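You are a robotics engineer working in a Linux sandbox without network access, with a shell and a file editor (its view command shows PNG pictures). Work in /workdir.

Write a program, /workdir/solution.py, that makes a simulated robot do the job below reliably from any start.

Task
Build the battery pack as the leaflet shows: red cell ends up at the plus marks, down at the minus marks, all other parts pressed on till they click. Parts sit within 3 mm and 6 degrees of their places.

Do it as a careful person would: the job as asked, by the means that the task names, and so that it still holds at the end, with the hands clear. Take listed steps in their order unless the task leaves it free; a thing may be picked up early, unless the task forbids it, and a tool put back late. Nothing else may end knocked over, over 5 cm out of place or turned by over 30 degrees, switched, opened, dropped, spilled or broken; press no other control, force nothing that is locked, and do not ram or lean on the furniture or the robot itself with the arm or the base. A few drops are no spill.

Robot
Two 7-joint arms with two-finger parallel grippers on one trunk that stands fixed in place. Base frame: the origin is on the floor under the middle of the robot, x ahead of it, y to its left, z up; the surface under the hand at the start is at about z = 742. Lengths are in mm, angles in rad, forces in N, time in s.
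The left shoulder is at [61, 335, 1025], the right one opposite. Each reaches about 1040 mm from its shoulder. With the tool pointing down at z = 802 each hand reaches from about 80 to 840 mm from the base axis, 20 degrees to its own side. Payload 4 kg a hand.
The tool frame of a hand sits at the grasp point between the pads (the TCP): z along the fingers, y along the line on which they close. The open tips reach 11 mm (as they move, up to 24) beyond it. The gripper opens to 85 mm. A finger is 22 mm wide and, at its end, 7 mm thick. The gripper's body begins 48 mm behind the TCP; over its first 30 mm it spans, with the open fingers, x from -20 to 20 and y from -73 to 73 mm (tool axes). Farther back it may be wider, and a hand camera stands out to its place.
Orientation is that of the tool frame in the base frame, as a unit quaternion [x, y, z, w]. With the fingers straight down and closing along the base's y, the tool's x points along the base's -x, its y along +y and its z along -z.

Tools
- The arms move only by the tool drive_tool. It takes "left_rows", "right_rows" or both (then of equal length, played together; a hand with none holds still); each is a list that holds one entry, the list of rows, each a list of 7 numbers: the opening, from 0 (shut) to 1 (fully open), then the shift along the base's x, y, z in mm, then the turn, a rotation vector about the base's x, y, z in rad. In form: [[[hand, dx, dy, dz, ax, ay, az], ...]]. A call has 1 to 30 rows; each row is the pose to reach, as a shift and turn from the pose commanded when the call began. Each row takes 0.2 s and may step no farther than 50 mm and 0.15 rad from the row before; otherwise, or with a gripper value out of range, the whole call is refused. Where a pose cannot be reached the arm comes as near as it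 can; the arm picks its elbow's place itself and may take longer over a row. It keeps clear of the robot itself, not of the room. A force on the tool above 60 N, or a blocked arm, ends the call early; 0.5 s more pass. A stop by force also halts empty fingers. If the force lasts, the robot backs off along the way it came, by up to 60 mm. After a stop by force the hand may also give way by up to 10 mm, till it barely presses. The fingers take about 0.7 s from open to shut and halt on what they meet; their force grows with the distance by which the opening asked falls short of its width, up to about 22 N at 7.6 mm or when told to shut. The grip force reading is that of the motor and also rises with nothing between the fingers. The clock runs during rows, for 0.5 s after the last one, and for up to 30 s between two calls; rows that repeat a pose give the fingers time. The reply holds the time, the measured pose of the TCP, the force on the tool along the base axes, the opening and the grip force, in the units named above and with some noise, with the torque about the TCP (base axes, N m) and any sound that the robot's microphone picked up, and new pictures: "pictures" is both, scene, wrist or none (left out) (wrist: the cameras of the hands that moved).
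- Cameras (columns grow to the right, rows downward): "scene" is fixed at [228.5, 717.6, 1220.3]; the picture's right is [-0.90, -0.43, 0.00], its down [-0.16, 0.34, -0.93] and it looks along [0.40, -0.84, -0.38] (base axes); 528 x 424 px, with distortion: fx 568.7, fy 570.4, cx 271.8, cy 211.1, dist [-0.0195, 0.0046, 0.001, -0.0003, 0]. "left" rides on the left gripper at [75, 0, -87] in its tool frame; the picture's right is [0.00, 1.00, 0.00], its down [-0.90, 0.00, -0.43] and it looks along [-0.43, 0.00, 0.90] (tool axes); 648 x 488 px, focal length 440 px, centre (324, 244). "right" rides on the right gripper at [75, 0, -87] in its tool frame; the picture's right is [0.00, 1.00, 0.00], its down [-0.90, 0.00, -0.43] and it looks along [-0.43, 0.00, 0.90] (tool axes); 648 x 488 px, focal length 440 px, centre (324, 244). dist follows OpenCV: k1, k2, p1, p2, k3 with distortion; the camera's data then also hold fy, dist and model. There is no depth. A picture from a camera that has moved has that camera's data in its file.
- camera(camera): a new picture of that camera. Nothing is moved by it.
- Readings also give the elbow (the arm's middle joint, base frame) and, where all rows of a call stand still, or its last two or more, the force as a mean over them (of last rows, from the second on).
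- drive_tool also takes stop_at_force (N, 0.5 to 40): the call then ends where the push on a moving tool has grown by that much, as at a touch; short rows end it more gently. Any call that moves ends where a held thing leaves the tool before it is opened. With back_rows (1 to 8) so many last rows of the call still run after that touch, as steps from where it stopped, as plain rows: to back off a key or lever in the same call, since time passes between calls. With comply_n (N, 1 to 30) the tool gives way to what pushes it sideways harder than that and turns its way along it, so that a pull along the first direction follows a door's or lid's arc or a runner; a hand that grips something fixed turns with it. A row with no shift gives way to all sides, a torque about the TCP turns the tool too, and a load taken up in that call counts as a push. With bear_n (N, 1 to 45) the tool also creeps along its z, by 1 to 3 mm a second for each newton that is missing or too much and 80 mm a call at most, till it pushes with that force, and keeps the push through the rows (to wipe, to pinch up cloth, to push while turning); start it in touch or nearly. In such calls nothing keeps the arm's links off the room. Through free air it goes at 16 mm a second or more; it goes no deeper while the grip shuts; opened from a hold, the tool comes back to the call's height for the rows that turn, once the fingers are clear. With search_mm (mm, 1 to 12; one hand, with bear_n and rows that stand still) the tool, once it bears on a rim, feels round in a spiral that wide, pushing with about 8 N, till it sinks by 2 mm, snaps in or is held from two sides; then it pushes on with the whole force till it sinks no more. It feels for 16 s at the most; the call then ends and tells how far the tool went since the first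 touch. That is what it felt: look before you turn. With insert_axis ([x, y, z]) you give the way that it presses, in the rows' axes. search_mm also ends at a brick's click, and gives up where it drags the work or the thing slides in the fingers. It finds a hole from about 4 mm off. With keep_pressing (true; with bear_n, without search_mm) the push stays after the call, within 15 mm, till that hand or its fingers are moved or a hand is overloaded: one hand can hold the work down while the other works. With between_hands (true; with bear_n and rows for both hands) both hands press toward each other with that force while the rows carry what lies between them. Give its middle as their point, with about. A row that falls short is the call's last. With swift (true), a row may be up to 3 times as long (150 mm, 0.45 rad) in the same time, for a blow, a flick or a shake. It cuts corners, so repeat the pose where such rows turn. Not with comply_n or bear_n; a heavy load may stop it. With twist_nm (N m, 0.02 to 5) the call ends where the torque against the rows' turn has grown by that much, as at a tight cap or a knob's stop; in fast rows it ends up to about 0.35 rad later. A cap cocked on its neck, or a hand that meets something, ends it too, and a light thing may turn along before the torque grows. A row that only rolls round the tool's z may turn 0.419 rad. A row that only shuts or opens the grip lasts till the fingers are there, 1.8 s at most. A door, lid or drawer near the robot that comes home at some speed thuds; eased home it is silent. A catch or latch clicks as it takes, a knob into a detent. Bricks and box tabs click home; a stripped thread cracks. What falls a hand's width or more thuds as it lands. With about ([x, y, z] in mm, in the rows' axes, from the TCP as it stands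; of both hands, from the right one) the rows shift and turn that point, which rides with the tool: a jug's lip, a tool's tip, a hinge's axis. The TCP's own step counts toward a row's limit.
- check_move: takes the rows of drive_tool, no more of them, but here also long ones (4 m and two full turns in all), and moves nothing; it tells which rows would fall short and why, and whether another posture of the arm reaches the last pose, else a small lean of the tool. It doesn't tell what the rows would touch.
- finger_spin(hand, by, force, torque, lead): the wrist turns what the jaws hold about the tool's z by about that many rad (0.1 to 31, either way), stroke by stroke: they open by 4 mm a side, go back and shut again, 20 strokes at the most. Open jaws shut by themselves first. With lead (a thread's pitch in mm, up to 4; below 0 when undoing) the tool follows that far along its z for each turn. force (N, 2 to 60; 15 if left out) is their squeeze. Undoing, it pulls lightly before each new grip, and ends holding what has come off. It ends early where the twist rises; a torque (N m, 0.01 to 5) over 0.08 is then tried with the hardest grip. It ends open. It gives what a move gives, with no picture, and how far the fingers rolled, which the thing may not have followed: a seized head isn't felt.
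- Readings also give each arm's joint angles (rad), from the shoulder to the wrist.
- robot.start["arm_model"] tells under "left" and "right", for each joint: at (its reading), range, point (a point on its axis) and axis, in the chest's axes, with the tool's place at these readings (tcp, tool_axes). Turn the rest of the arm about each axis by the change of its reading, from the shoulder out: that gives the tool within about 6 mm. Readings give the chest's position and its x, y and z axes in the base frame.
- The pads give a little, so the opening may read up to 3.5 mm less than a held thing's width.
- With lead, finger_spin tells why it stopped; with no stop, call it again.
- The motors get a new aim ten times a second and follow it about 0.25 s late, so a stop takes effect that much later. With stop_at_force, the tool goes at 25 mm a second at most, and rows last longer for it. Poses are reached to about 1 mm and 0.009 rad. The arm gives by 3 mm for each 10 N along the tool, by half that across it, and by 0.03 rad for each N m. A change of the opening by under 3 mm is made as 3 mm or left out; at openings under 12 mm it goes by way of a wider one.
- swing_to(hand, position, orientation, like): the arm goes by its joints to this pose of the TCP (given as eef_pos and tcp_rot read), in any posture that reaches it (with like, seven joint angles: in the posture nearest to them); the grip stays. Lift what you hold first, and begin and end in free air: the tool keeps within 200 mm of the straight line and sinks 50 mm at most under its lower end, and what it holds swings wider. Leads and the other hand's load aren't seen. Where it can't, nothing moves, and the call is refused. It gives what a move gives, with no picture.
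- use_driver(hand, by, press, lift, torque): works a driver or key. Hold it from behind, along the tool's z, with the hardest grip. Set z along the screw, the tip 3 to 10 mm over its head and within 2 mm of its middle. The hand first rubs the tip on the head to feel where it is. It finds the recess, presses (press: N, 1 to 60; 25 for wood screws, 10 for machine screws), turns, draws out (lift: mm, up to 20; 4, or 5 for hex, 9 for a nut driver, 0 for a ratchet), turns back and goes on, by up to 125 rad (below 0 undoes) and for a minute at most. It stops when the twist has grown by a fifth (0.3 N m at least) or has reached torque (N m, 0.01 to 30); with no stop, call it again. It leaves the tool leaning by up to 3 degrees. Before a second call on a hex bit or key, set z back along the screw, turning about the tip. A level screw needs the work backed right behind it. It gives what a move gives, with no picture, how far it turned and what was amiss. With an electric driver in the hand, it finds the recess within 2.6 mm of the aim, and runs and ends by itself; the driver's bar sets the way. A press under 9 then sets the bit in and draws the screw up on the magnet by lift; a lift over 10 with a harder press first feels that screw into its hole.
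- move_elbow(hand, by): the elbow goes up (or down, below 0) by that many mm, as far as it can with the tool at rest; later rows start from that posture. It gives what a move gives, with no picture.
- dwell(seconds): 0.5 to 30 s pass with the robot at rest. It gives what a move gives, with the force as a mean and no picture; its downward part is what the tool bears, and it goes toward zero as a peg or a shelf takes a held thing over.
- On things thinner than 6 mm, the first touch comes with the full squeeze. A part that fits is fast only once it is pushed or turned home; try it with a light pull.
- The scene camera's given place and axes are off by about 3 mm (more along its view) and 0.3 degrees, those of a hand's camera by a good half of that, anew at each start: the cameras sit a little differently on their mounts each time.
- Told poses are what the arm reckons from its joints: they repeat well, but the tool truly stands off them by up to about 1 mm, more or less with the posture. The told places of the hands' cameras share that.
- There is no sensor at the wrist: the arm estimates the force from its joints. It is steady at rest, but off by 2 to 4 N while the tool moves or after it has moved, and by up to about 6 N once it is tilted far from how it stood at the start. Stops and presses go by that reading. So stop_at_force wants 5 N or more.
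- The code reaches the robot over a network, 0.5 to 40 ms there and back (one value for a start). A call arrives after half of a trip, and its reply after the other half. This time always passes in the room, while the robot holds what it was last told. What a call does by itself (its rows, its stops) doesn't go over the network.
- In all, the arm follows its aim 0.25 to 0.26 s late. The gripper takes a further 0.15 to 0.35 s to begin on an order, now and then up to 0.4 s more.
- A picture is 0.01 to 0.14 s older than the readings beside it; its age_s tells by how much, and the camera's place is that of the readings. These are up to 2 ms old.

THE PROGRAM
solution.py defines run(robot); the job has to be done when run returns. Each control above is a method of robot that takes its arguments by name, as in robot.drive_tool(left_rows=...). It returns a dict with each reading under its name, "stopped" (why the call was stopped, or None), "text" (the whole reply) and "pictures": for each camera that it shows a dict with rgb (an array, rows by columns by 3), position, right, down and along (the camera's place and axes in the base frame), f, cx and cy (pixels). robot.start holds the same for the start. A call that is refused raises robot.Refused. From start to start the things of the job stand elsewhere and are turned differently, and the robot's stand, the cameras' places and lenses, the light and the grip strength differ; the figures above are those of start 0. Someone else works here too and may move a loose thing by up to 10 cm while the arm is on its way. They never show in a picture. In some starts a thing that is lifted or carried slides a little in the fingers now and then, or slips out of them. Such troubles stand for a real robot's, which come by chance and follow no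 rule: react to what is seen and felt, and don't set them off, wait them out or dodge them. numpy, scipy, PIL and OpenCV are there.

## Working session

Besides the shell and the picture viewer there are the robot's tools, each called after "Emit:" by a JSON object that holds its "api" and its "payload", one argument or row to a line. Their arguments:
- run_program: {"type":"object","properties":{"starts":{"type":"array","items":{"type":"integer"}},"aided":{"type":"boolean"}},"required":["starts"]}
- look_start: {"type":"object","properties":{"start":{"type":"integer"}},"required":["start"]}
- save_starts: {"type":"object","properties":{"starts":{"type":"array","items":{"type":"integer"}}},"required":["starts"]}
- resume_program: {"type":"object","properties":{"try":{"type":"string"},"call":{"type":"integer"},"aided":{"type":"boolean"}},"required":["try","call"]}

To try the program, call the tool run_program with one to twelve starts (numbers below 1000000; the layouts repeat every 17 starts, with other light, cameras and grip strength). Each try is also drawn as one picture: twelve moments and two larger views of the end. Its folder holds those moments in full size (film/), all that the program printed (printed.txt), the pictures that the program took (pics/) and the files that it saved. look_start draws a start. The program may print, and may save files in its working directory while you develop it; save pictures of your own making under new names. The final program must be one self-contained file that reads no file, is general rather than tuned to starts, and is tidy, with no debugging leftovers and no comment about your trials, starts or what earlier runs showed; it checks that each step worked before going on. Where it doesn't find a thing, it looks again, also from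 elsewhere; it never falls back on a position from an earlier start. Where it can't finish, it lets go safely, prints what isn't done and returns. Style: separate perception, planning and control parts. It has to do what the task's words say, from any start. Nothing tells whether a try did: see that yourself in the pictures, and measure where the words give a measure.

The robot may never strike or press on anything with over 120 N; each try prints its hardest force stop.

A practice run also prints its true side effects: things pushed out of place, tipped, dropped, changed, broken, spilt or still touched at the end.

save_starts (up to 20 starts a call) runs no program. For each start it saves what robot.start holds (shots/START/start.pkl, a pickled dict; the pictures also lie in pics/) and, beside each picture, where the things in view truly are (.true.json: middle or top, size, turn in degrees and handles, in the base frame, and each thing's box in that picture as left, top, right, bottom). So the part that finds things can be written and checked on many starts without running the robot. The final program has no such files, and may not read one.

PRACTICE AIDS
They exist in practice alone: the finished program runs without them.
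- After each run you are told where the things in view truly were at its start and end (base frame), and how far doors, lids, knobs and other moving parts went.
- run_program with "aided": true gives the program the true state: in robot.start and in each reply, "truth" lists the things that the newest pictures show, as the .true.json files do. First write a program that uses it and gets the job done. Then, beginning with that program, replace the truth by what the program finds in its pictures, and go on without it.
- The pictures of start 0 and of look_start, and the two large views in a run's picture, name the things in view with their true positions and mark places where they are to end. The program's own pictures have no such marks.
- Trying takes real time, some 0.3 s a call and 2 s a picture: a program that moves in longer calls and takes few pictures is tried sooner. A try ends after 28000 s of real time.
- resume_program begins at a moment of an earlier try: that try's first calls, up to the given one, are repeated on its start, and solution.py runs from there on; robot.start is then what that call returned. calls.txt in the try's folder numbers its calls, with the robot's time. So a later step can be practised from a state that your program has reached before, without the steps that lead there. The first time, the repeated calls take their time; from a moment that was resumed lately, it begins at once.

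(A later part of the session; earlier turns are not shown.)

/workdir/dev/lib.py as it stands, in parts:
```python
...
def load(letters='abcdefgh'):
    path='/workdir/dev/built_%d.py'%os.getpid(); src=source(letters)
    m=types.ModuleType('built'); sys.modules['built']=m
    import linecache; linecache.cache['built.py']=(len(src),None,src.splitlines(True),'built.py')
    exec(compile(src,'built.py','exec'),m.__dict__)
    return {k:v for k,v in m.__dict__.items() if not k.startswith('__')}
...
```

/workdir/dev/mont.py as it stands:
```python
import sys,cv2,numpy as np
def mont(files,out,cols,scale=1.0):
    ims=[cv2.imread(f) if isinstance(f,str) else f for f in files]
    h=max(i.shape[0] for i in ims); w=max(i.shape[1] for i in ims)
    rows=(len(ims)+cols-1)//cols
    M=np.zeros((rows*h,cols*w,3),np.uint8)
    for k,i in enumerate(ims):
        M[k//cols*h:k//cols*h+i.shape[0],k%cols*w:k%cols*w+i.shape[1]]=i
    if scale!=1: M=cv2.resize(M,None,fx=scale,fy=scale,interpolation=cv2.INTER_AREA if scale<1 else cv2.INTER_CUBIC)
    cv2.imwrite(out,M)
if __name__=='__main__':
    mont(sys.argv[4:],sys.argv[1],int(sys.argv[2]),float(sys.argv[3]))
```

```bash
cd /workdir && cat src/h_build.py
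```

```text
# ======================================================================================
# Control: the job
# ======================================================================================

SURVEY = [("left", tool_down((480, 170, 1080), 40)), ("left", tool_down((630, 70, 1070), 35)),
          ("left", tool_down((400, -20, 1080), 90)), ("right", tool_down((400, -80, 1080), -90)),
          ("right", tool_down((500, -250, 1080), -80)), ("right", tool_down((670, -290, 1070), -40)),
          ("right", tool_down((610, -70, 1070), -25))]
# How the poses of the survey are shifted and rolled for the later looks over the table.
TOURS = [((0, 0, -25), -6), ((-110, 0, -25), 6), ((0, 20, -50), 18), ((-60, 70, -50), -18), ((-100, -50, 0), -12)]
WIDE_OPEN = 86.0
TOUCH = 8.0         # the force that ends a move where nothing should be in the way
DOWN = 4.5          # a part that is felt to stand higher than this over its place is not home
ATTEMPTS = 20       # carries and fresh starts for one seat


@dataclass
class Load:
    """A part in a hand."""
    thing: Thing
    hand: str
    grip: Grip
    frame: np.ndarray       # in the tool's frame, as last seen
    taken: np.ndarray       # the same, as it was taken or has slid since


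class Builder:
    """Looks, plans and moves, one part after the other."""

    def __init__(self, robot):
        self.rig = Rig(robot)
        self.arms = {hand: Arm(robot.start, hand) for hand in HANDS}
        self.cameras = {hand: HandCamera() for hand in HANDS}
        self.scene = self.planner = self.load = None
        self.away = set(HANDS)      # the hands that are not parked
        self.tours = itertools.cycle(TOURS)
        self.bumped = False         # a hand has met something that the scene does not know of

    # ---- moving ------------------------------------------------------------------

    def posture(self, hand, tool, swivel=0.0):
        return self.arms[hand].solve(tool[None], swivel)[0][0]

    def move(self, hand, *goals, **options):
        """A straight move that should meet nothing."""
        self.check(self.rig.drive(hand, *goals, **options))

    def check(self, stopped=None):
        load = self.load
        if load and (self.rig.width(load.hand) < 4 or "left the tool" in (stopped or "")):
            self.unload().lose()
            load.thing.tumbled = True
            raise Trouble(f"the {load.thing.kind.name} slipped out of the hand")
        if stopped:
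            self.bumped = True
            raise Trouble(stopped)

    def unload(self):
        """Hands the load back to the scene, at the pose in which it was held."""
        load, self.load = self.load, None
        load.thing.frame = self.rig.tool(load.hand) @ load.frame
        self.scene.things.append(load.thing)
        return load.thing

    def holds(self, hand):
        return self.load is not None and self.load.hand == hand

    def swing(self, hand, tool, swivel=0.0):
        """Goes to a pose in free air on a way that keeps clear of everything known."""
        way = [self.posture(hand, tool, swivel)]
        if self.scene:
            load = [carry(self.load.frame, studs(self.load.thing.kind.shape.solids, 9.0))] if self.holds(hand) else []
            router = Router(self.arms[hand], self.scene, round(self.rig.width(hand)), load)
            way = router.route(self.rig.joints(hand), way[0])
        if not way:
            self.move(hand, shift(z=40.0 * (self.rig.aim[hand][2, 3] < HUB[hand][2, 3])) @ self.rig.aim[hand])
            raise Trouble("the arm has no free way")
        for joints in way[:-1]:
            self.hop(hand, joints)
        self.hop(hand, way[-1], tool)

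    def hop(self, hand, end, tool=None, longest=1.0):
        """Goes straight by the joints to a posture. It takes short swings, as a long one may stray or be refused."""
        start = self.rig.joints(hand)
        span = abs(end - start).max()
        postures = np.linspace(start, end, max(math.ceil(span / longest), 1) + 1)[1:]
        *between, last = self.arms[hand].forward(postures)[0]
        for place, joints in zip(between, postures):
            with suppress(Refusal):
                self.check(self.rig.swing(hand, place, joints))
        try:
            self.check(self.rig.swing(hand, last if tool is None else tool, end))
        except Refusal:
            LOG('REFUSED', self.rig.joints(hand), end.round(2))
            if longest < 0.2:
                raise
            self.hop(hand, end, tool, min(longest, span) / 2)

    def park(self, hand):
        if hand in self.away:
            self.swing(hand, PARK[hand])
            self.away.discard(hand)

    def travel(self, hand, tool, swivel=0.0):
        """Brings a hand to a pose over the table, with the other one out of its way."""
        self.park(other(hand))
        self.away.add(hand)
        self.swing(hand, tool, swivel)

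    @contextmanager
    def visit(self, hold, hover, dodge=0.0):
        """Brings a hand over a place for some work down there, and up again however that ends."""
        hand, load = hold.hand, self.load
        try:
            self.travel(hand, hover, hold.swivel)
        except Trouble:
            self.planner.setbacks += [hold] * (self.load is load)
            raise
        try:
            yield
        finally:
            back = self.rig.aim[hand] @ shift(z=-dodge)
            top = shift(z=max((hover - back)[2, 3], 0)) @ back
            stopped = self.rig.drive(hand, back, top, step=20)
            if stopped:
                self.rig.drive(hand, top, step=20)
            self.check(stopped)

    # ---- looking -----------------------------------------------------------------

    def look(self, hand):
        return KEEP(self, self.cameras[hand].view(self.rig.shot(hand)))

    def looks(self, viewpoints):
        """Yields the views from those of some hands and tool poses that can be reached."""
        for hand, tool, swivel in viewpoints:
            with suppress(Trouble):
                self.travel(hand, tool, swivel)
                if not self.holds(hand) and self.rig.width(hand) < WIDE_OPEN - 5:
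                    self.move(hand, width=WIDE_OPEN)
                view = self.look(hand)
                if self.holds(hand):
                    view.hidden |= view.cover(self.load.thing.kind.shape, view.tool @ self.load.frame, grow=6)
                yield view

    def survey(self):
        """The first look at the table."""
        start = self.rig.robot.start
        shots = [(hand, Shot(start["pictures"][hand], self.rig.tool(hand), self.rig.width(hand))) for hand in HANDS]
        for hand, tool in SURVEY:
            self.travel(hand, tool)
            shots.append((hand, self.rig.shot(hand)))
        __import__('pickle').dump([dict(hand=h, pic=s.picture, tool=s.tool, width=s.width, truth=t) for (h, s), t in zip(shots, [start.get('truth')] * 2 + self.rig.truths)], open('survey.pkl', 'wb'))  # DEV
        for hand in HANDS:
            self.cameras[hand].calibrate([shot for owner, shot in shots if owner == hand])
        views = [self.cameras[hand].view(shot) for hand, shot in shots]
        self.scene = Scene(views)
        self.scene.search(views, self.scene.things)
        self.planner = Planner(self.arms, self.scene, self.rig.joints)
        if any(thing.frame is None for thing in self.scene.things):
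            self.tour()

    def tour(self):
        """Looks over the whole table again, each time from other places."""
        self.bumped = False
        aside, roll = next(self.tours)
        if views := list(self.looks((hand, shift(*aside) @ tool @ turn("z", roll), 0.0) for hand, tool in SURVEY)):
            self.scene.review(views)

    def look_round(self, thing):
        """Looks for a lost thing near where it was, from more and more sides, and then everywhere."""
        point, views = np.r_[thing.last_seen[:2, 3], TABLE_Z], []
        for view in self.looks(self.planner.viewpoints(point)):
            views.append(view)
            if len(views) > 1:
                self.scene.review(views, point)
            if thing.frame is not None:
                return
        self.tour()
        thing.last_seen = None

    def find(self, *names):
        """Looks for all that was lost, and makes sure that a thing of each of some kinds is known."""
        for thing in self.scene.missing():
            if thing.frame is None:
                self.look_round(thing)
        if self.bumped or not all(map(self.scene.known, names)):
            self.tour()
        for name in names:
            if not self.scene.known(name):
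                raise Trouble(f"no {name} is to be found")

    def watch_load(self, *anchors):
        """Sees anew, in one picture, how the load sits in the hand and where some things are."""
        load = self.load
        view = self.look(load.hand)
        load.frame = self.scene.in_hand(load.thing.kind, load.taken, view, load.grip.firm)
        if spread(load.thing.kind.shape, load.frame, load.taken) > 4.5:
            load.taken = load.frame
        for thing in anchors:
            if not self.scene.track(thing, [view], [(load.thing.kind.shape, view.tool @ load.frame)]):
                raise Trouble(f"the {thing.kind.name} is not where it was")

    # ---- handling ----------------------------------------------------------------

    def sight(self, thing, hand):
        """Takes a close look at a thing that the hand is about to touch."""
        before = thing.frame
        if not self.scene.track(thing, [self.look(hand)]) or spread(thing.kind.shape, thing.frame, before) > 6:
            raise Trouble(f"the {thing.kind.name} is not where it was")

    def take(self, thing, hold):
        hand = hold.hand
        with self.visit(hold, shift(z=LIFT) @ hold.tool):
            self.move(hand, width=hold.opening)
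            thing.frame = hold.frame
            self.sight(thing, hand)
            tool = thing.frame @ hold.grip.tool
            thing.lose()
            if not self.rig.drive(hand, shift(z=LIFT - 25) @ tool, tool, stop_at_force=TOUCH):
                self.rig.drive(hand, width=0)
            LOG('grip', self.rig.width(hand), 'servo', (self.rig.tool(hand) - tool)[:3, 3].round(1), self.rig.force(hand))
            if abs(self.rig.width(hand) - hold.grip.width) > 4:
                self.rig.drive(hand, width=hold.opening)
                self.planner.setbacks.append(hold)
                raise Trouble(f"the fingers missed the {thing.kind.name}")
            error = (inverse(self.rig.tool(hand)) @ tool)[:3, 3] * (1, 0, 1)
            frame = shift(*error) @ inverse(hold.grip.tool)
            self.scene.things.remove(thing)
            self.load = Load(thing, hand, hold.grip, frame, frame)

    def tool_for(self, frame, height=0.0):
        """The tool pose that has the load at a height over a pose."""
        return shift(z=height) @ frame @ inverse(self.load.frame)

    def offset(self, frame):
        """How far the load is from a pose."""
        return (self.rig.tool(self.load.hand) @ self.load.frame - frame)[:3, 3]

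    def lower(self, frame, height, force, step):
        """Lowers the load to a height over a pose, or till it bears with a force. Returns whether it bore."""
        stopped = self.rig.drive(self.load.hand, self.tool_for(frame, height), step=step, stop_at_force=force)
        self.check()
        return bool(stopped)

    def release(self, opening):
        hand = self.load.hand
        self.unload()
        self.rig.drive(hand, width=opening)

    def set_down(self, hold):
        thing = self.load.thing
        with self.visit(hold, self.tool_for(hold.frame, LIFT)):
            self.watch_load()
            self.move(hold.hand, self.tool_for(hold.frame, LIFT - 20))
            if not self.lower(hold.frame, 8, TOUCH, 45):
                self.lower(hold.frame, -12, 5, 1.0)
            LOG('set down', self.offset(hold.frame).round(1), self.rig.force(hold.hand))
            if self.offset(hold.frame)[2] > 15:
                self.planner.setbacks.append(hold)
                self.bumped = True
                raise Trouble(f"something lies where the {thing.kind.name} was to go")
            self.release(hold.opening)
        self.scene.settle(thing)

    def line_up(self, goal, height):
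        """Holds the load over a pose. Returns the pose to aim at, which makes up for the arm's lag."""
        hand = self.load.hand
        for _ in range(3):
            lag = ((self.rig.aim[hand] - self.rig.tool(hand)) @ self.load.frame)[:2, 3]
            aim = shift(*np.clip(lag, -1, 1)) @ goal
            self.move(hand, self.tool_for(aim, height), step=12)
            LOG('lag', lag.round(1), 'now', self.offset(goal).round(1))
            if np.linalg.norm(self.offset(goal)[:2]) < 1.0:
                break
        return aim

    def push_home(self, hand, depth, force):
        """Pushes down with up to a force, and eases off again. As the arm gives outward, the push leans inward."""
        rig, start, travel = self.rig, self.rig.aim[hand], depth + 0.6 * force
        way = 0.2 * unit((self.arms[hand].shoulder - start[:3, 3]) * (1, 1, 0)) - UP
        if not rig.drive(hand, shift(*travel * way) @ start, step=max(1.3, travel / 27), stop_at_force=force):
            LOG('no stop', rig.force(hand), (rig.tool(hand) - rig.aim[hand])[:3, 3].round(1))
            rig.drive(hand, shift(*(start - rig.tool(hand))[2, 3] * way) @ start)

    def try_in(self, seat, goal):
        """Lowers the load into its seat and, once it has caught there, pushes it on. Returns whether it is down."""
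        clicks = self.rig.clicks
        bore = self.lower(self.line_up(goal, seat.entry + 4), -14, 14, 1.3)
        caught = bore and self.offset(goal)[2] < seat.catch
        LOG('ended', self.offset(goal).round(1), self.rig.force(self.load.hand), 'clicks', self.rig.clicks)
        if caught and seat.button and self.rig.clicks == clicks:
            self.push_home(self.load.hand, max(self.offset(goal)[2], 0), 30)
            caught = self.offset(goal)[2] < DOWN
            LOG('pushed', self.offset(goal).round(1), self.rig.force(self.load.hand), 'clicks', self.rig.clicks)
        return caught or self.rig.clicks > clicks

    def comes_off(self):
        """Pulls lightly on the load in its seat. One that has latched takes up the weight of the pack."""
        hand, start = self.load.hand, self.rig.aim[self.load.hand]
        self.move(hand, shift(z=1.5) @ start)
        before = self.rig.force(hand)[2]
        stopped = self.rig.drive(hand, shift(z=7) @ start, step=1.0, stop_at_force=5)
        latched = stopped or self.rig.force(hand)[2] < before - 3
        LOG('pulled', bool(stopped), before, self.rig.force(hand))
        if latched:
            self.move(hand, start)
        return not latched

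    def insert(self, seat, hold):
        """Puts the load into its seat. It is aimed from pictures, and felt for along the line they show worst.
        A part that turns out to be upside down stays in the hand."""
        hand, base, shape, clicks = hold.hand, self.scene.base, seat.kind.shape, self.rig.clicks
        place, hover = inverse(base.frame) @ hold.frame, seat.entry + 8
        dodge, across = shift(*-seat.dodge * hold.tool[:3, 2] * (1, 1, 0)), hold.frame[:3, 1]
        peek = shift(*seat.peek * across * np.sign(across @ (self.arms[hand].shoulder - hold.frame[:3, 3])))
        with self.visit(hold, peek @ dodge @ self.tool_for(hold.frame, LIFT), seat.dodge):
            self.watch_load(base)
            if spread(shape, self.load.frame, inverse(hold.grip.tool)) > 8 + 0.1 * shape.radius:
                raise Trouble(f"the {seat.kind.name} has slid too far in the fingers")
            high, low = (peek @ self.tool_for(base.frame @ place, height) for height in (LIFT - 3, hover))
            self.move(hand, dodge @ high, dodge @ low, low, stop_at_force=TOUCH)
            for aside in (0, 2, -2, 4, -4):
                self.watch_load(base)
                goal = shift(*aside * np.cross(hold.tool[:3, 1], UP)) @ base.frame @ place
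                if seat.peek:
                    self.move(hand, self.tool_for(goal, hover), step=12)
                if self.try_in(seat, goal):
                    doubtful = seat.wrong_way_up is not None and self.load.thing.tumbled and self.rig.clicks == clicks
                    if not (doubtful and self.comes_off()):
                        self.release(hold.opening)
                    return
                self.move(hand, self.tool_for(goal, hover), peek @ self.tool_for(goal, hover), step=12)
            self.planner.setbacks.append(hold)
            raise Trouble(f"{seat.label} would not go in")

    def turn_over(self, half_turn):
        """Passes the load to the other hand, which takes it by its other face."""
        given, taken = self.planner.handover(self.load, half_turn)
        self.travel(given.hand, self.tool_for(given.frame))
        tool = self.rig.tool(given.hand) @ self.load.frame @ half_turn @ taken.grip.tool
        self.away.add(taken.hand)
        self.swing(taken.hand, tool @ shift(z=-LIFT))
        self.move(taken.hand, width=taken.opening)
        if not self.rig.drive(taken.hand, tool, stop_at_force=TOUCH):
            self.rig.drive(taken.hand, width=0)
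        LOG('handover', self.rig.width(taken.hand), self.rig.force(taken.hand), self.rig.force(given.hand))
        if abs(self.rig.width(taken.hand) - taken.grip.width) < 4:
            frame = inverse(taken.grip.tool)
            self.load = Load(self.load.thing, taken.hand, taken.grip, frame, frame)
        idle = other(self.load.hand)
        self.move(idle, width=taken.opening)
        self.move(idle, self.rig.aim[idle] @ shift(z=-LIFT), step=20)

    def press(self, thing, seat):
        """Presses on a part with the shut fingertips, harder than any catch needs. Returns whether it is down."""
        base, clicks = self.scene.base, self.rig.clicks
        hold = self.planner.pressing(thing, base.frame @ seat.frame @ shift(*seat.button), self.away)
        hand, place = hold.hand, inverse(base.frame) @ hold.tool
        self.move(hand, width=0)
        with self.visit(hold, shift(z=LIFT) @ hold.tool):
            self.sight(base, hand)
            tool = base.frame @ place
            self.move(hand, shift(z=LIFT - 25) @ tool, shift(z=seat.entry + 5) @ tool, stop_at_force=TOUCH)
            self.rig.drive(hand, shift(z=-12) @ tool, step=1.3, stop_at_force=TOUCH)
            self.push_home(hand, seat.catch, 36)
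            height = (self.rig.tool(hand) - tool)[2, 3] + PRESS_GAP
            LOG('pressed', (self.rig.tool(hand) - tool)[:3, 3].round(1) + (0, 0, 2.5), self.rig.force(hand), 'clicks', self.rig.clicks)
        self.move(hand, width=WIDE_OPEN)
        return self.rig.clicks > clicks or abs(height) < DOWN

    def dislodge(self, thing):
        """Pushes a part that no grip fits toward the open, with the shut fingertips."""
        try:
            hold, way = self.planner.shoving(thing)
            LOG('DRAG', hold.hand, hold.frame[:3, 3].round(), way.round(0), hold.tool[:3, 2].round(2))
            self.move(hold.hand, width=0)
            with self.visit(hold, shift(z=LIFT) @ hold.tool):
                self.sight(thing, hold.hand)
                thing.tumbled = True
                self.move(hold.hand, shift(z=LIFT - 25) @ hold.tool, hold.tool, stop_at_force=TOUCH)
                self.rig.drive(hold.hand, pose(way) @ hold.tool, step=4, stop_at_force=TOUCH)
        finally:
            thing.lose()

    # ---- the steps of the leaflet ------------------------------------------------

    def attempt(self, seat):
        """One go at a seat. Returns the part once it is home, and None if it has only come nearer to that."""
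        scene, clicks = self.scene, self.rig.clicks
        self.find("base")
        if self.load:
            self.set_down(self.planner.aside(self.load))
        self.find("base", seat.kind.name)
        thing = scene.occupant(seat)
        if thing and (not seat.button or self.press(thing, seat)):
            return thing
        thing, move = self.planner.choose(seat)
        LOG('PLAN', seat.label, thing.middle.round(), move.take.hand, 'seats' if move.seats else 'table', round(move.cost, 1), GRIPS[seat.kind.name].index(move.take.grip))
        if move.cost > HOPELESS or move.take.failures > 1:
            return self.dislodge(thing)
        self.take(thing, move.take)
        if not move.seats:
            return self.set_down(move.leave)
        self.insert(seat, move.leave)
        if self.load:
            return self.turn_over(seat.wrong_way_up)
        down = not seat.button or self.rig.clicks > clicks or self.press(thing, seat)
        seen = scene.confirm(thing, seat, [self.look(*self.away)])
        if (down and seen) or (seat.button and self.rig.clicks > clicks):
            return thing
        thing.lose()
        raise Trouble("it does not go home")

    def fill(self, seat):
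        """Works at one seat till its part is home, and starts afresh after whatever goes wrong."""
        self.planner.setbacks.clear()
        trouble = None
        for _ in range(ATTEMPTS):
            try:
                if thing := self.attempt(seat):
                    return self.scene.join(thing, seat)
            except Trouble as cause:
                LOG('TROUBLE', cause)
                print(f"Setback with {seat.label}: {cause}.")
                trouble = cause
        raise Trouble(f"{seat.label} could not be fitted: {trouble}")

    def build(self):
        self.survey()
        for seat in SEATS:
            if seat not in self.scene.seated:
                self.fill(seat)

    def finish(self):
        """Lets go of what is still held, and clears the hands away."""
        with suppress(Trouble):
            if self.load:
                self.set_down(self.planner.aside(self.load))
        with suppress(Trouble):
            if self.load:
                hand, top = self.load.hand, self.rig.aim[self.load.hand]
                self.rig.drive(hand, shift(z=TABLE_Z - top[2, 3]) @ top, stop_at_force=5)
                self.release(self.load.grip.width + 14)
                self.rig.drive(hand, top, step=20)
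        for hand in HANDS:
            with suppress(Trouble):
                self.park(hand)


def run(robot):
    builder = Builder(robot)
    try:
        builder.build()
        print("The battery pack is built.")
    except Exception as cause:
        LOG(__import__('traceback').format_exc())
        seated = builder.scene.seated if builder.scene else ()
        print(f"Stopped: {cause}. Not fitted: {', '.join(seat.label for seat in SEATS if seat not in seated)}.")
    finally:
        builder.finish()
```

```bash
cd /workdir; cat dev/lib.py; cat dev/make.sh; cat dev/final.py; cat dev/resume2.py | head -60
```

```text
Run 045 (unaided, final v6, 1000-1011): 10 built; 1005 cut off (vmstat oom_kill=1, 12 parallel -> reduce memory); 1006 link moved to (902,-341) beside leaflet, no grip/shove found.
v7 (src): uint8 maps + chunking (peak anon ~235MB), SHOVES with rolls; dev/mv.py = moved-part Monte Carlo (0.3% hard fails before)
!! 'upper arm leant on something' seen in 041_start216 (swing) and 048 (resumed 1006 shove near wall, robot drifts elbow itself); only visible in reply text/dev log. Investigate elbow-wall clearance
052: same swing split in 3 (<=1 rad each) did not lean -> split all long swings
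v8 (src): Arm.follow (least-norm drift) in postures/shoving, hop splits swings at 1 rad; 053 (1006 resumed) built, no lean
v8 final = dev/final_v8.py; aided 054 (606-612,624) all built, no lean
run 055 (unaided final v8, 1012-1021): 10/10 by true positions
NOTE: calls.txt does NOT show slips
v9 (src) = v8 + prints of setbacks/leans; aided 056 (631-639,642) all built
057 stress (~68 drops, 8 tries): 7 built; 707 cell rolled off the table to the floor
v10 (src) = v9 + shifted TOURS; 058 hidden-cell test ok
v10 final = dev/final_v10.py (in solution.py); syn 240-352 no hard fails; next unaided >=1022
import sys,os,pickle,json,time,types
sys.path.insert(0,'/workdir/dev')
import numpy as np, cv2
from mont import mont
np.set_printoptions(suppress=True,linewidth=170,precision=2)
def source(letters='abcdefgh'):
    return ''.join(open('/workdir/src/'+f).read() for f in sorted(os.listdir('/workdir/src')) if f[0] in letters and f.endswith('.py'))
def load(letters='abcdefgh'):
    path='/workdir/dev/built_%d.py'%os.getpid(); src=source(letters)
    m=types.ModuleType('built'); sys.modules['built']=m
    import linecache; linecache.cache['built.py']=(len(src),None,src.splitlines(True),'built.py')
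    exec(compile(src,'built.py','exec'),m.__dict__)
    return {k:v for k,v in m.__dict__.items() if not k.startswith('__')}
G=load(); globals().update(G)
LOG=sys.modules['built'].LOG=print
def survey(s,spoil=None):
    D=pickle.load(open(f'/workdir/data/sv{s}.pkl','rb'))
    if spoil:
        for d in D: d['pic']['rgb']=spoil(d['pic']['rgb'],d['hand'])
    cams={h:HandCamera() for h in HANDS}
    for h in HANDS: cams[h].calibrate([Shot(d['pic'],d['tool'],d['width']) for d in D if d['hand']==h])
    views=[cams[d['hand']].view(Shot(d['pic'],d['tool'],d['width'])) for d in D]
    th={}
    for d in D:
        for t in d['truth'] or []: th[(t['name'],tuple(t['centre']))]=t
    return views,list(th.values()),cams
def draw(v,items,s=1,box=None,col=(255,0,255)):
    x0,y0,x1,y1=box or (0,0,648,488)
    im=cv2.resize((v.rgb[y0:y1,x0:x1,::-1]*255).clip(0,255).astype(np.uint8),None,fx=s,fy=s,interpolation=cv2.INTER_CUBIC)
    for sh,T in items:
        e=(v.eye-T[:3,3])@T[:3,:3]; front=sh.normals@e>sh.offsets
        E=sh.edges[(front[sh.edges[:,2]]|front[sh.edges[:,3]])&~(front[sh.edges[:,2]]&front[sh.edges[:,3]]&((sh.normals[sh.edges[:,2]]*sh.normals[sh.edges[:,3]]).sum(1)>0.8))]
        P=np.vstack([np.linspace(sh.corners[a],sh.corners[b],int(np.clip(np.linalg.norm(sh.corners[a]-sh.corners[b])*s/2.5,2,400))) for a,b in E[:,:2]])
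        d=np.linalg.norm(P-e,axis=1); dep,_=sh.cast(e,(P-e)/d[:,None]); P=P[dep>d-0.5]
        px,z=v.project(carry(T,P)); px=((px[z>10]+0.5-[x0,y0])*s-0.5).round().astype(int)
        px=px[(px>=0).all(1)&(px<im.shape[1::-1]).all(1)]; im[px[:,1],px[:,0]]=col
    return im
def around(v,P,w,h):
    u,r=v.project(np.array(P,float))[0]; x0=int(np.clip(u-w/2,0,648-w)); y0=int(np.clip(r-h/2,0,488-h)); return x0,y0,x0+w,y0+h
import glob
def make_room(low,high,leaf):
    room=object.__new__(Room); room.find_leaflet=lambda views:leaf; room.find_mat=lambda views:(np.array(low),np.array(high)); room.__init__(None); return room
def kept(run,n):
    """view, scene, load of a kept picture"""
    D=pickle.load(open(glob.glob(f'/workdir/runs/{run}*')[0]+f'/view{n:03d}.pkl','rb'))
    v=View(Shot(*D['shot']),D['mount'][D['hand']],D['gains'])
    room=make_room(*D['room'])
    sc=object.__new__(Scene); sc.room=room; sc.things=[Thing(KINDS[n],f) for n,f in D['things']]; sc.base=sc.things[0]; sc.seated=set()
    solids=list(BASE.solids)
    for seat,(n,place) in zip(SEATS,D['seated']):
        sc.seated.add(seat); solids+=[x.placed(place) for x in KINDS[n].shape.solids]
    sc.base.kind=replace(sc.base.kind,shape=Shape(solids,BASE.spacing)); sc.start=D.get('start')
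    return v,sc,D['load'] and (KINDS[D['load'][0]],D['load'][1])
def sheet(ims,cols,path='/workdir/dev/m1.png',s=1):
    ims=[cv2.resize(i,None,fx=s,fy=s,interpolation=cv2.INTER_AREA) for i in ims]; ims+=[ims[0]*0]*(-len(ims)%cols)
    cv2.imwrite(path,np.vstack([np.hstack(ims[k:k+cols]) for k in range(0,len(ims),cols)]))
#!/bin/bash
cd /workdir && cat src/[a-h]_*.py > solution.py && python -m py_compile solution.py && wc -l solution.py
"""writes the stripped solution to the given path"""
import re,sys,os
s=''.join(open('/workdir/src/'+f).read() for f in sorted(os.listdir('/workdir/src')) if f.endswith('.py'))
i=s.index('def LOG('); j=s.index('# =====',i); s=s[:i]+s[j:]
s=s.replace("KEEP(self, self.cameras[hand].view(self.rig.shot(hand)))","self.cameras[hand].view(self.rig.shot(hand))")
s=''.join(l for l in s.splitlines(True) if not re.match(r'\s*(if 0: )?LOG\(',l) and '# DEV' not in l)
assert 'LOG' not in s and 'KEEP' not in s and 'pickle' not in s
compile(s,'s','exec'); open(sys.argv[1],'w').write(s)
print(len(s.splitlines()),'lines'); [print(n+1,len(l),l[:80]) for n,l in enumerate(s.splitlines()) if len(l)>120]
"""python dev/resume2.py START NSEATED : dev solution that surveys afresh with the first seats filled (for resume_program)"""
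import sys,pickle,base64,subprocess
st=pickle.load(open(f'/workdir/shots/{sys.argv[1]}/start.pkl','rb'))
subprocess.run('/workdir/dev/make.sh')
open('/workdir/solution.py','a').write('''

_scene_init = Scene.__init__
def scene_init(self, views):
    _scene_init(self, views)
    for seat in SEATS[:%d]:
        self.join(self.all(seat.kind.name)[0], seat)
Scene.__init__ = scene_init
_run = run
def run(robot):
    import pickle, base64
    robot.start.update(pickle.loads(base64.b64decode(%r)))
    for h in HANDS:
        robot.drive_tool(**{h + '_rows': [[[1.0, 0, 0, 0, 0, 0, 0]]]})
    replies = {h: robot.camera(camera=h) for h in HANDS}
    robot.start.update(replies['right'])
    robot.start['pictures'] = {h: replies[h]['pictures'][h] for h in HANDS}
    _run(robot)
''' % (int(sys.argv[2]), base64.b64encode(pickle.dumps({k:st[k] for k in ('arm_model','chest position','chest axes')}))))
```

```bash
cd /workdir && python - <<'E'
import json,glob,numpy as np
np.set_printoptions(suppress=True,precision=2)
for n in (220,227,240,244,251,253,258,264,269,275,282,294,298,306,313,319,321,329):
    j=glob.glob(f'runs/059_start1036/pics/{n}_*.json')[0]; k=json.load(open(j))
    r,d,a=(np.array(k[x]) for x in('right','down','along'))
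    tx=-0.9026*d-0.4305*a; tz=-0.4305*d+0.9026*a
    tcp=np.array(k['position'])-75*tx+87*tz
    print(n,j.split('_')[-1],'tcp',tcp.round(1),'x',tx,'z',tz)
E
sed -n 1,140p src/f_plan.py
```

```text
220 left.json tcp [783.5 125.4 865.7] x [ 0.03 -1.   -0.  ] z [ 0.26  0.01 -0.97]
227 left.json tcp [453.7  22.  864.4] x [-0.86 -0.5   0.  ] z [ 0.13 -0.22 -0.97]
240 right.json tcp [456.4  15.8 855.9] x [ 0.86  0.5  -0.  ] z [-0. -0. -1.]
244 right.json tcp [450.1  13.  855.7] x [ 0.86  0.5  -0.  ] z [-0. -0. -1.]
251 right.json tcp [633.  -70.8 924.5] x [0.03 1.   0.  ] z [-0.  0. -1.]
253 right.json tcp [632.8 -69.  859.5] x [ 0.03  1.   -0.  ] z [ 0. -0. -1.]
258 right.json tcp [632.9 -69.6 859.6] x [ 0.03  1.   -0.  ] z [ 0. -0. -1.]
264 right.json tcp [632.6 -71.1 860.2] x [ 0.03  1.   -0.  ] z [ 0. -0. -1.]
269 right.json tcp [632.2 -67.2 859.2] x [ 0.03  1.   -0.01] z [-0.   -0.01 -1.  ]
275 right.json tcp [631.2 -73.6 860. ] x [ 0.03  1.   -0.01] z [-0.   -0.01 -1.  ]
282 right.json tcp [480.2 124.2 855.8] x [-0.5   0.87 -0.  ] z [ 0. -0. -1.]
294 right.json tcp [481.3 123.6 855.9] x [ 0.5  -0.86  0.  ] z [ 0. -0. -1.]
298 right.json tcp [503.7  84.4 929.9] x [ 0.5  -0.86  0.  ] z [ 0.  0. -1.]
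306 left.json tcp [441.9 101.7 933. ] x [-0.87 -0.5  -0.  ] z [-0.  0. -1.]
313 right.json tcp [518.7  56.  869.1] x [ 0.5  -0.86  0.12] z [ 0.11 -0.07 -0.99]
319 right.json tcp [634.7 -70.5 922.6] x [-0.03 -1.   -0.  ] z [-0.  0. -1.]
321 right.json tcp [632.1 -71.6 859.9] x [-0.03 -1.    0.  ] z [-0. -0. -1.]
329 right.json tcp [667.1 -72.6 922.9] x [-0.03 -1.    0.  ] z [-0. -0. -1.]


# ======================================================================================
# Planning: grips, and the moves that bring a part to its seat
# ======================================================================================

@dataclass(eq=False)
class Grip:
    """One way to hold a part."""
    tool: np.ndarray        # in the part's frame
    width: float
    cost: float
    firm: bool              # the pads lie flat on the part, so that it can be fitted with this grip


def grips(axis, width, anchor, reach, tilts=range(-165, 181, 15), turns=(0,), rolls=(0,), asides=(0,), cost=0.0):
    """Grips that close along an axis of the part, tilted about it, with the pads' corners `reach` beyond a point.
    A roll sets the pads askew, for a part that lies far off; they are set aside for one that is hemmed in."""
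    closing = {"x": turn("z", 90), "y": np.eye(4), "z": turn("y", 90) @ turn("z", 90)}[axis]
    for tilt, half_turn, roll, aside in itertools.product(tilts, turns, rolls, asides):
        slant = math.radians(abs((tilt + 45) % 90 - 45))
        depth = (reach - 8 * math.sin(slant)) / math.cos(slant)
        tool = (shift(*anchor) @ closing @ turn("x", roll) @ turn("y", 180 + tilt) @ turn("z", half_turn)
                @ shift(aside, 0, depth - tip_reach(width)))
        yield Grip(tool, width, cost + abs(roll) / 4 + 4.0 * bool(aside), not roll and not aside)


def fingertips(tilt, roll=0):
    """The shut hand, tilted and rolled, with its lowest corner PRESS_GAP over a point."""
    tool = turn("x", roll) @ turn("y", 180 + tilt)
    corners = carry(tool, Shape(pad_solids(0)).corners)
    lowest = corners[corners[:, 2] < corners[:, 2].min() + 0.01].mean(axis=0)
    return Grip(pose(PRESS_GAP * UP - lowest) @ tool, 0, abs(tilt) / 5 + abs(roll) / 3, True)


PRESS_GAP = 2.5
BOTH_WAYS, ASKEW, SQUARE = (0, 180), (-15, 15), (-90, 0, 90, 180)
FROM_ABOVE, FROM_ASIDE = range(-45, 46, 15), [*range(-135, -44, 15), *range(45, 136, 15)]
GRIPS = {
    "cell": [*grips("y", 21, (0, 0, 18), 7, range(-90, 91, 15)),
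             *grips("y", 21, (0, 0, -18), 7, range(90, 271, 15)),
             *grips("y", 21, (0, 0, 0), 6, FROM_ASIDE, cost=0.5),
             *grips("y", 21, (0, 0, 0), 3, (-90, 90), asides=(-30, -10, 10, 30), cost=1.0),
             *grips("z", 70, (0, 0, 0), 6, (0,), BOTH_WAYS, asides=(-7, 0, 7), cost=4.0)],
    "holder": [grip for x in (0, -40, 40, -75, 75) for rolls, reach in (((0,), 5.5), (ASKEW, -1))
               for grip in grips("y", 31, (x, 0, 9), reach, FROM_ABOVE, BOTH_WAYS, rolls, cost=abs(x) / 20)],
    "link": [*grips("y", 22.6, (0, 0, 16), 3.5), *grips("x", 50, (0, 0, 16), 3.5, cost=1.0),
             *grips("y", 22.6, (0, 0, 16), 3.5, FROM_ABOVE, rolls=ASKEW),
             *grips("y", 22.6, (0, 0, 16), 3.5, (0, 180), asides=(-19, 19)),
             *grips("x", 50, (0, 0, 16), 3.5, SQUARE, asides=(-7, 7), cost=1.0),
             *grips("z", 23, (0, 0, 11.5), 5, (-90, 90), BOTH_WAYS, asides=(-13, 13), cost=1.0)],
    "cap": [*grips("y", 24, (0, 0, 16), 3.5), *grips("y", 24, (0, 0, 16), 3.5, SQUARE, asides=(-6, 6)),
            *grips("z", 29, (0, 0, 14.5), 6, (0,), BOTH_WAYS, asides=(-5, 5), cost=1.0)],
    "module": [*grips("x", 30, (0, 0, 14), 3.5, turns=BOTH_WAYS), *grips("y", 50, (0, 0, 14), 3.5, turns=BOTH_WAYS),
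               *grips("x", 30, (0, 0, 14), 3.5, FROM_ABOVE, BOTH_WAYS, ASKEW),
               *grips("x", 30, (0, 0, 14), 3.5, (0, 180), BOTH_WAYS, asides=(-19, 19)),
               *grips("y", 50, (0, 0, 14), 3.5, SQUARE, BOTH_WAYS, asides=(-8, 8))],
    "fuse": [*grips("x", 28.8, (0, 0, 10), 2.0, (-60, -52, -45, 45, 52, 60)),
             *grips("x", 28.8, (0, 0, 10), 0.8, (-41.5, 41.5)), *grips("x", 28.8, (0, 0, 10), -0.5, (-38, 38)),
             *grips("x", 28.8, (0, 0, 17), 2.0, cost=1.5), *grips("z", 32, (0, 0, 16), 2.0, cost=5.0),
             *grips("x", 28.8, (0, 0, 20), 2.0, (-90, 90), asides=(-10, 10), cost=1.0)]}
PRESSES = [fingertips(tilt) for tilt in range(-30, 31, 10)]
SHOVES = [fingertips(tilt, roll) for tilt in range(-45, 46, 15) for roll in (0, -20, 20, -30, 30, -40, 40)]
LOOKS = [Grip(yaw @ shift(-45 - 2.4 * pitch, 0, 100 - pitch) @ turn("y", 180 - pitch), 71, 0.0, False)
         for yaw in spins(12) for pitch in (-25, 0, 20)]
LIFT = 90.0         # a hand comes down to a part, and leaves, by this much
SHOVE = 32.0        # how far the fingertips push a part that can't be gripped
MIDDLE = np.array([480.0, 0.0, TABLE_Z])    # where both hands work with ease
HOPELESS = 1000.0   # the cost of a way that does not lead to the seat


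@dataclass
class Hold:
    """How a hand takes or leaves a part at one place."""
    hand: str
    grip: Grip
    frame: np.ndarray       # of the part
    opening: float
    swivel: float = 0.0
    failures: int = 0       # how often it has been tried in vain

    @property
    def tool(self):
        return self.frame @ self.grip.tool


@dataclass
class Move:
    """One carry of a part, and what it and the carries after it cost."""
    take: Hold
    leave: Hold
    seats: bool             # it ends on the base and not on the table
    cost: float


class Place:
    """A pose of a part, with the cost of holding it there for each hand and grip."""

    MARGINS = (7.0, 3.0)        # between the open pads and the part
    FINGER_TOLL = np.array([np.inf, 5.0, 2.0, 0.6, 0.0, 0.0])       # by the grade of their clearance
    BODY_TOLL = np.array([np.inf, 12.0, 5.0, 2.0, 0.6, 0.0])
    STEEPEST = 62.0

    def __init__(self, planner, grips, symmetry, frame, relief, dodge=0.0):
        self.grips, margins = grips, self.MARGINS[1:] if dodge else self.MARGINS
        if symmetry == ROUND and abs(frame[2, 2]) < 0.99:
            frame = frame @ turn("z", math.degrees(math.atan2(frame[2, 1], frame[2, 0])))
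        self.frames = frame @ spins(symmetry)
        tools = self.frames @ np.array([grip.tool for grip in self.grips])[:, None]
        tools[..., :2, 3] -= dodge * tools[..., :2, 2]
        pitch = np.degrees(np.arccos(np.clip(-tools[..., 2, 2], -1, 1)))
        costs, self.swivels = np.full((2, len(HANDS), *pitch.shape), np.inf)
        steep = pitch < self.STEEPEST
        for index, hand in enumerate(HANDS):
            costs[index, steep], self.swivels[index, steep] = planner.postures(hand, tools[steep])
        widths = np.array([grip.width for grip in self.grips])
        crowding = np.full((len(margins), *pitch.shape), np.inf)
        for width, (index, margin) in itertools.product(set(widths), enumerate(margins)):
            some = np.isfinite(costs).any(axis=0) & (widths == width)[:, None]
            fingers, body = hand_points(width, width + 2 * margin)
            crowding[index, some] = 0.8 * index + np.maximum(self.FINGER_TOLL[relief.grade(tools[some], fingers, 1.5)],
                                                             self.BODY_TOLL[relief.grade(tools[some], body, 4.0)])
        self.failures = np.zeros(costs.shape, int)
        for hold in planner.setbacks:
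            if hold.grip in self.grips and np.linalg.norm((hold.frame - frame)[:3, 3]) < 25:
                self.failures[HANDS.index(hold.hand)] += np.linalg.norm(
                    (tools - hold.tool)[..., :3, :3], axis=(-2, -1)) < 0.5
        costs += crowding.min(axis=0) + (pitch / 20) ** 2 + 8 * self.failures + [[grip.cost] for grip in self.grips]
        self.openings = widths[:, None] + 2 * np.array(margins)[crowding.argmin(axis=0)]
        self.twins, self.costs = costs.argmin(axis=2), costs.min(axis=2).ravel()

    def hold(self, choice):
        hand, grip = divmod(choice, len(self.grips))
        twin = self.twins[hand, grip]
        return Hold(HANDS[hand], self.grips[grip], self.frames[twin], self.openings[grip, twin],
                    self.swivels[hand, grip, twin], self.failures[hand, grip, twin])


class Planner:
    """Chooses hands, grips and, where one carry will not do, places to set a part down in between."""
```

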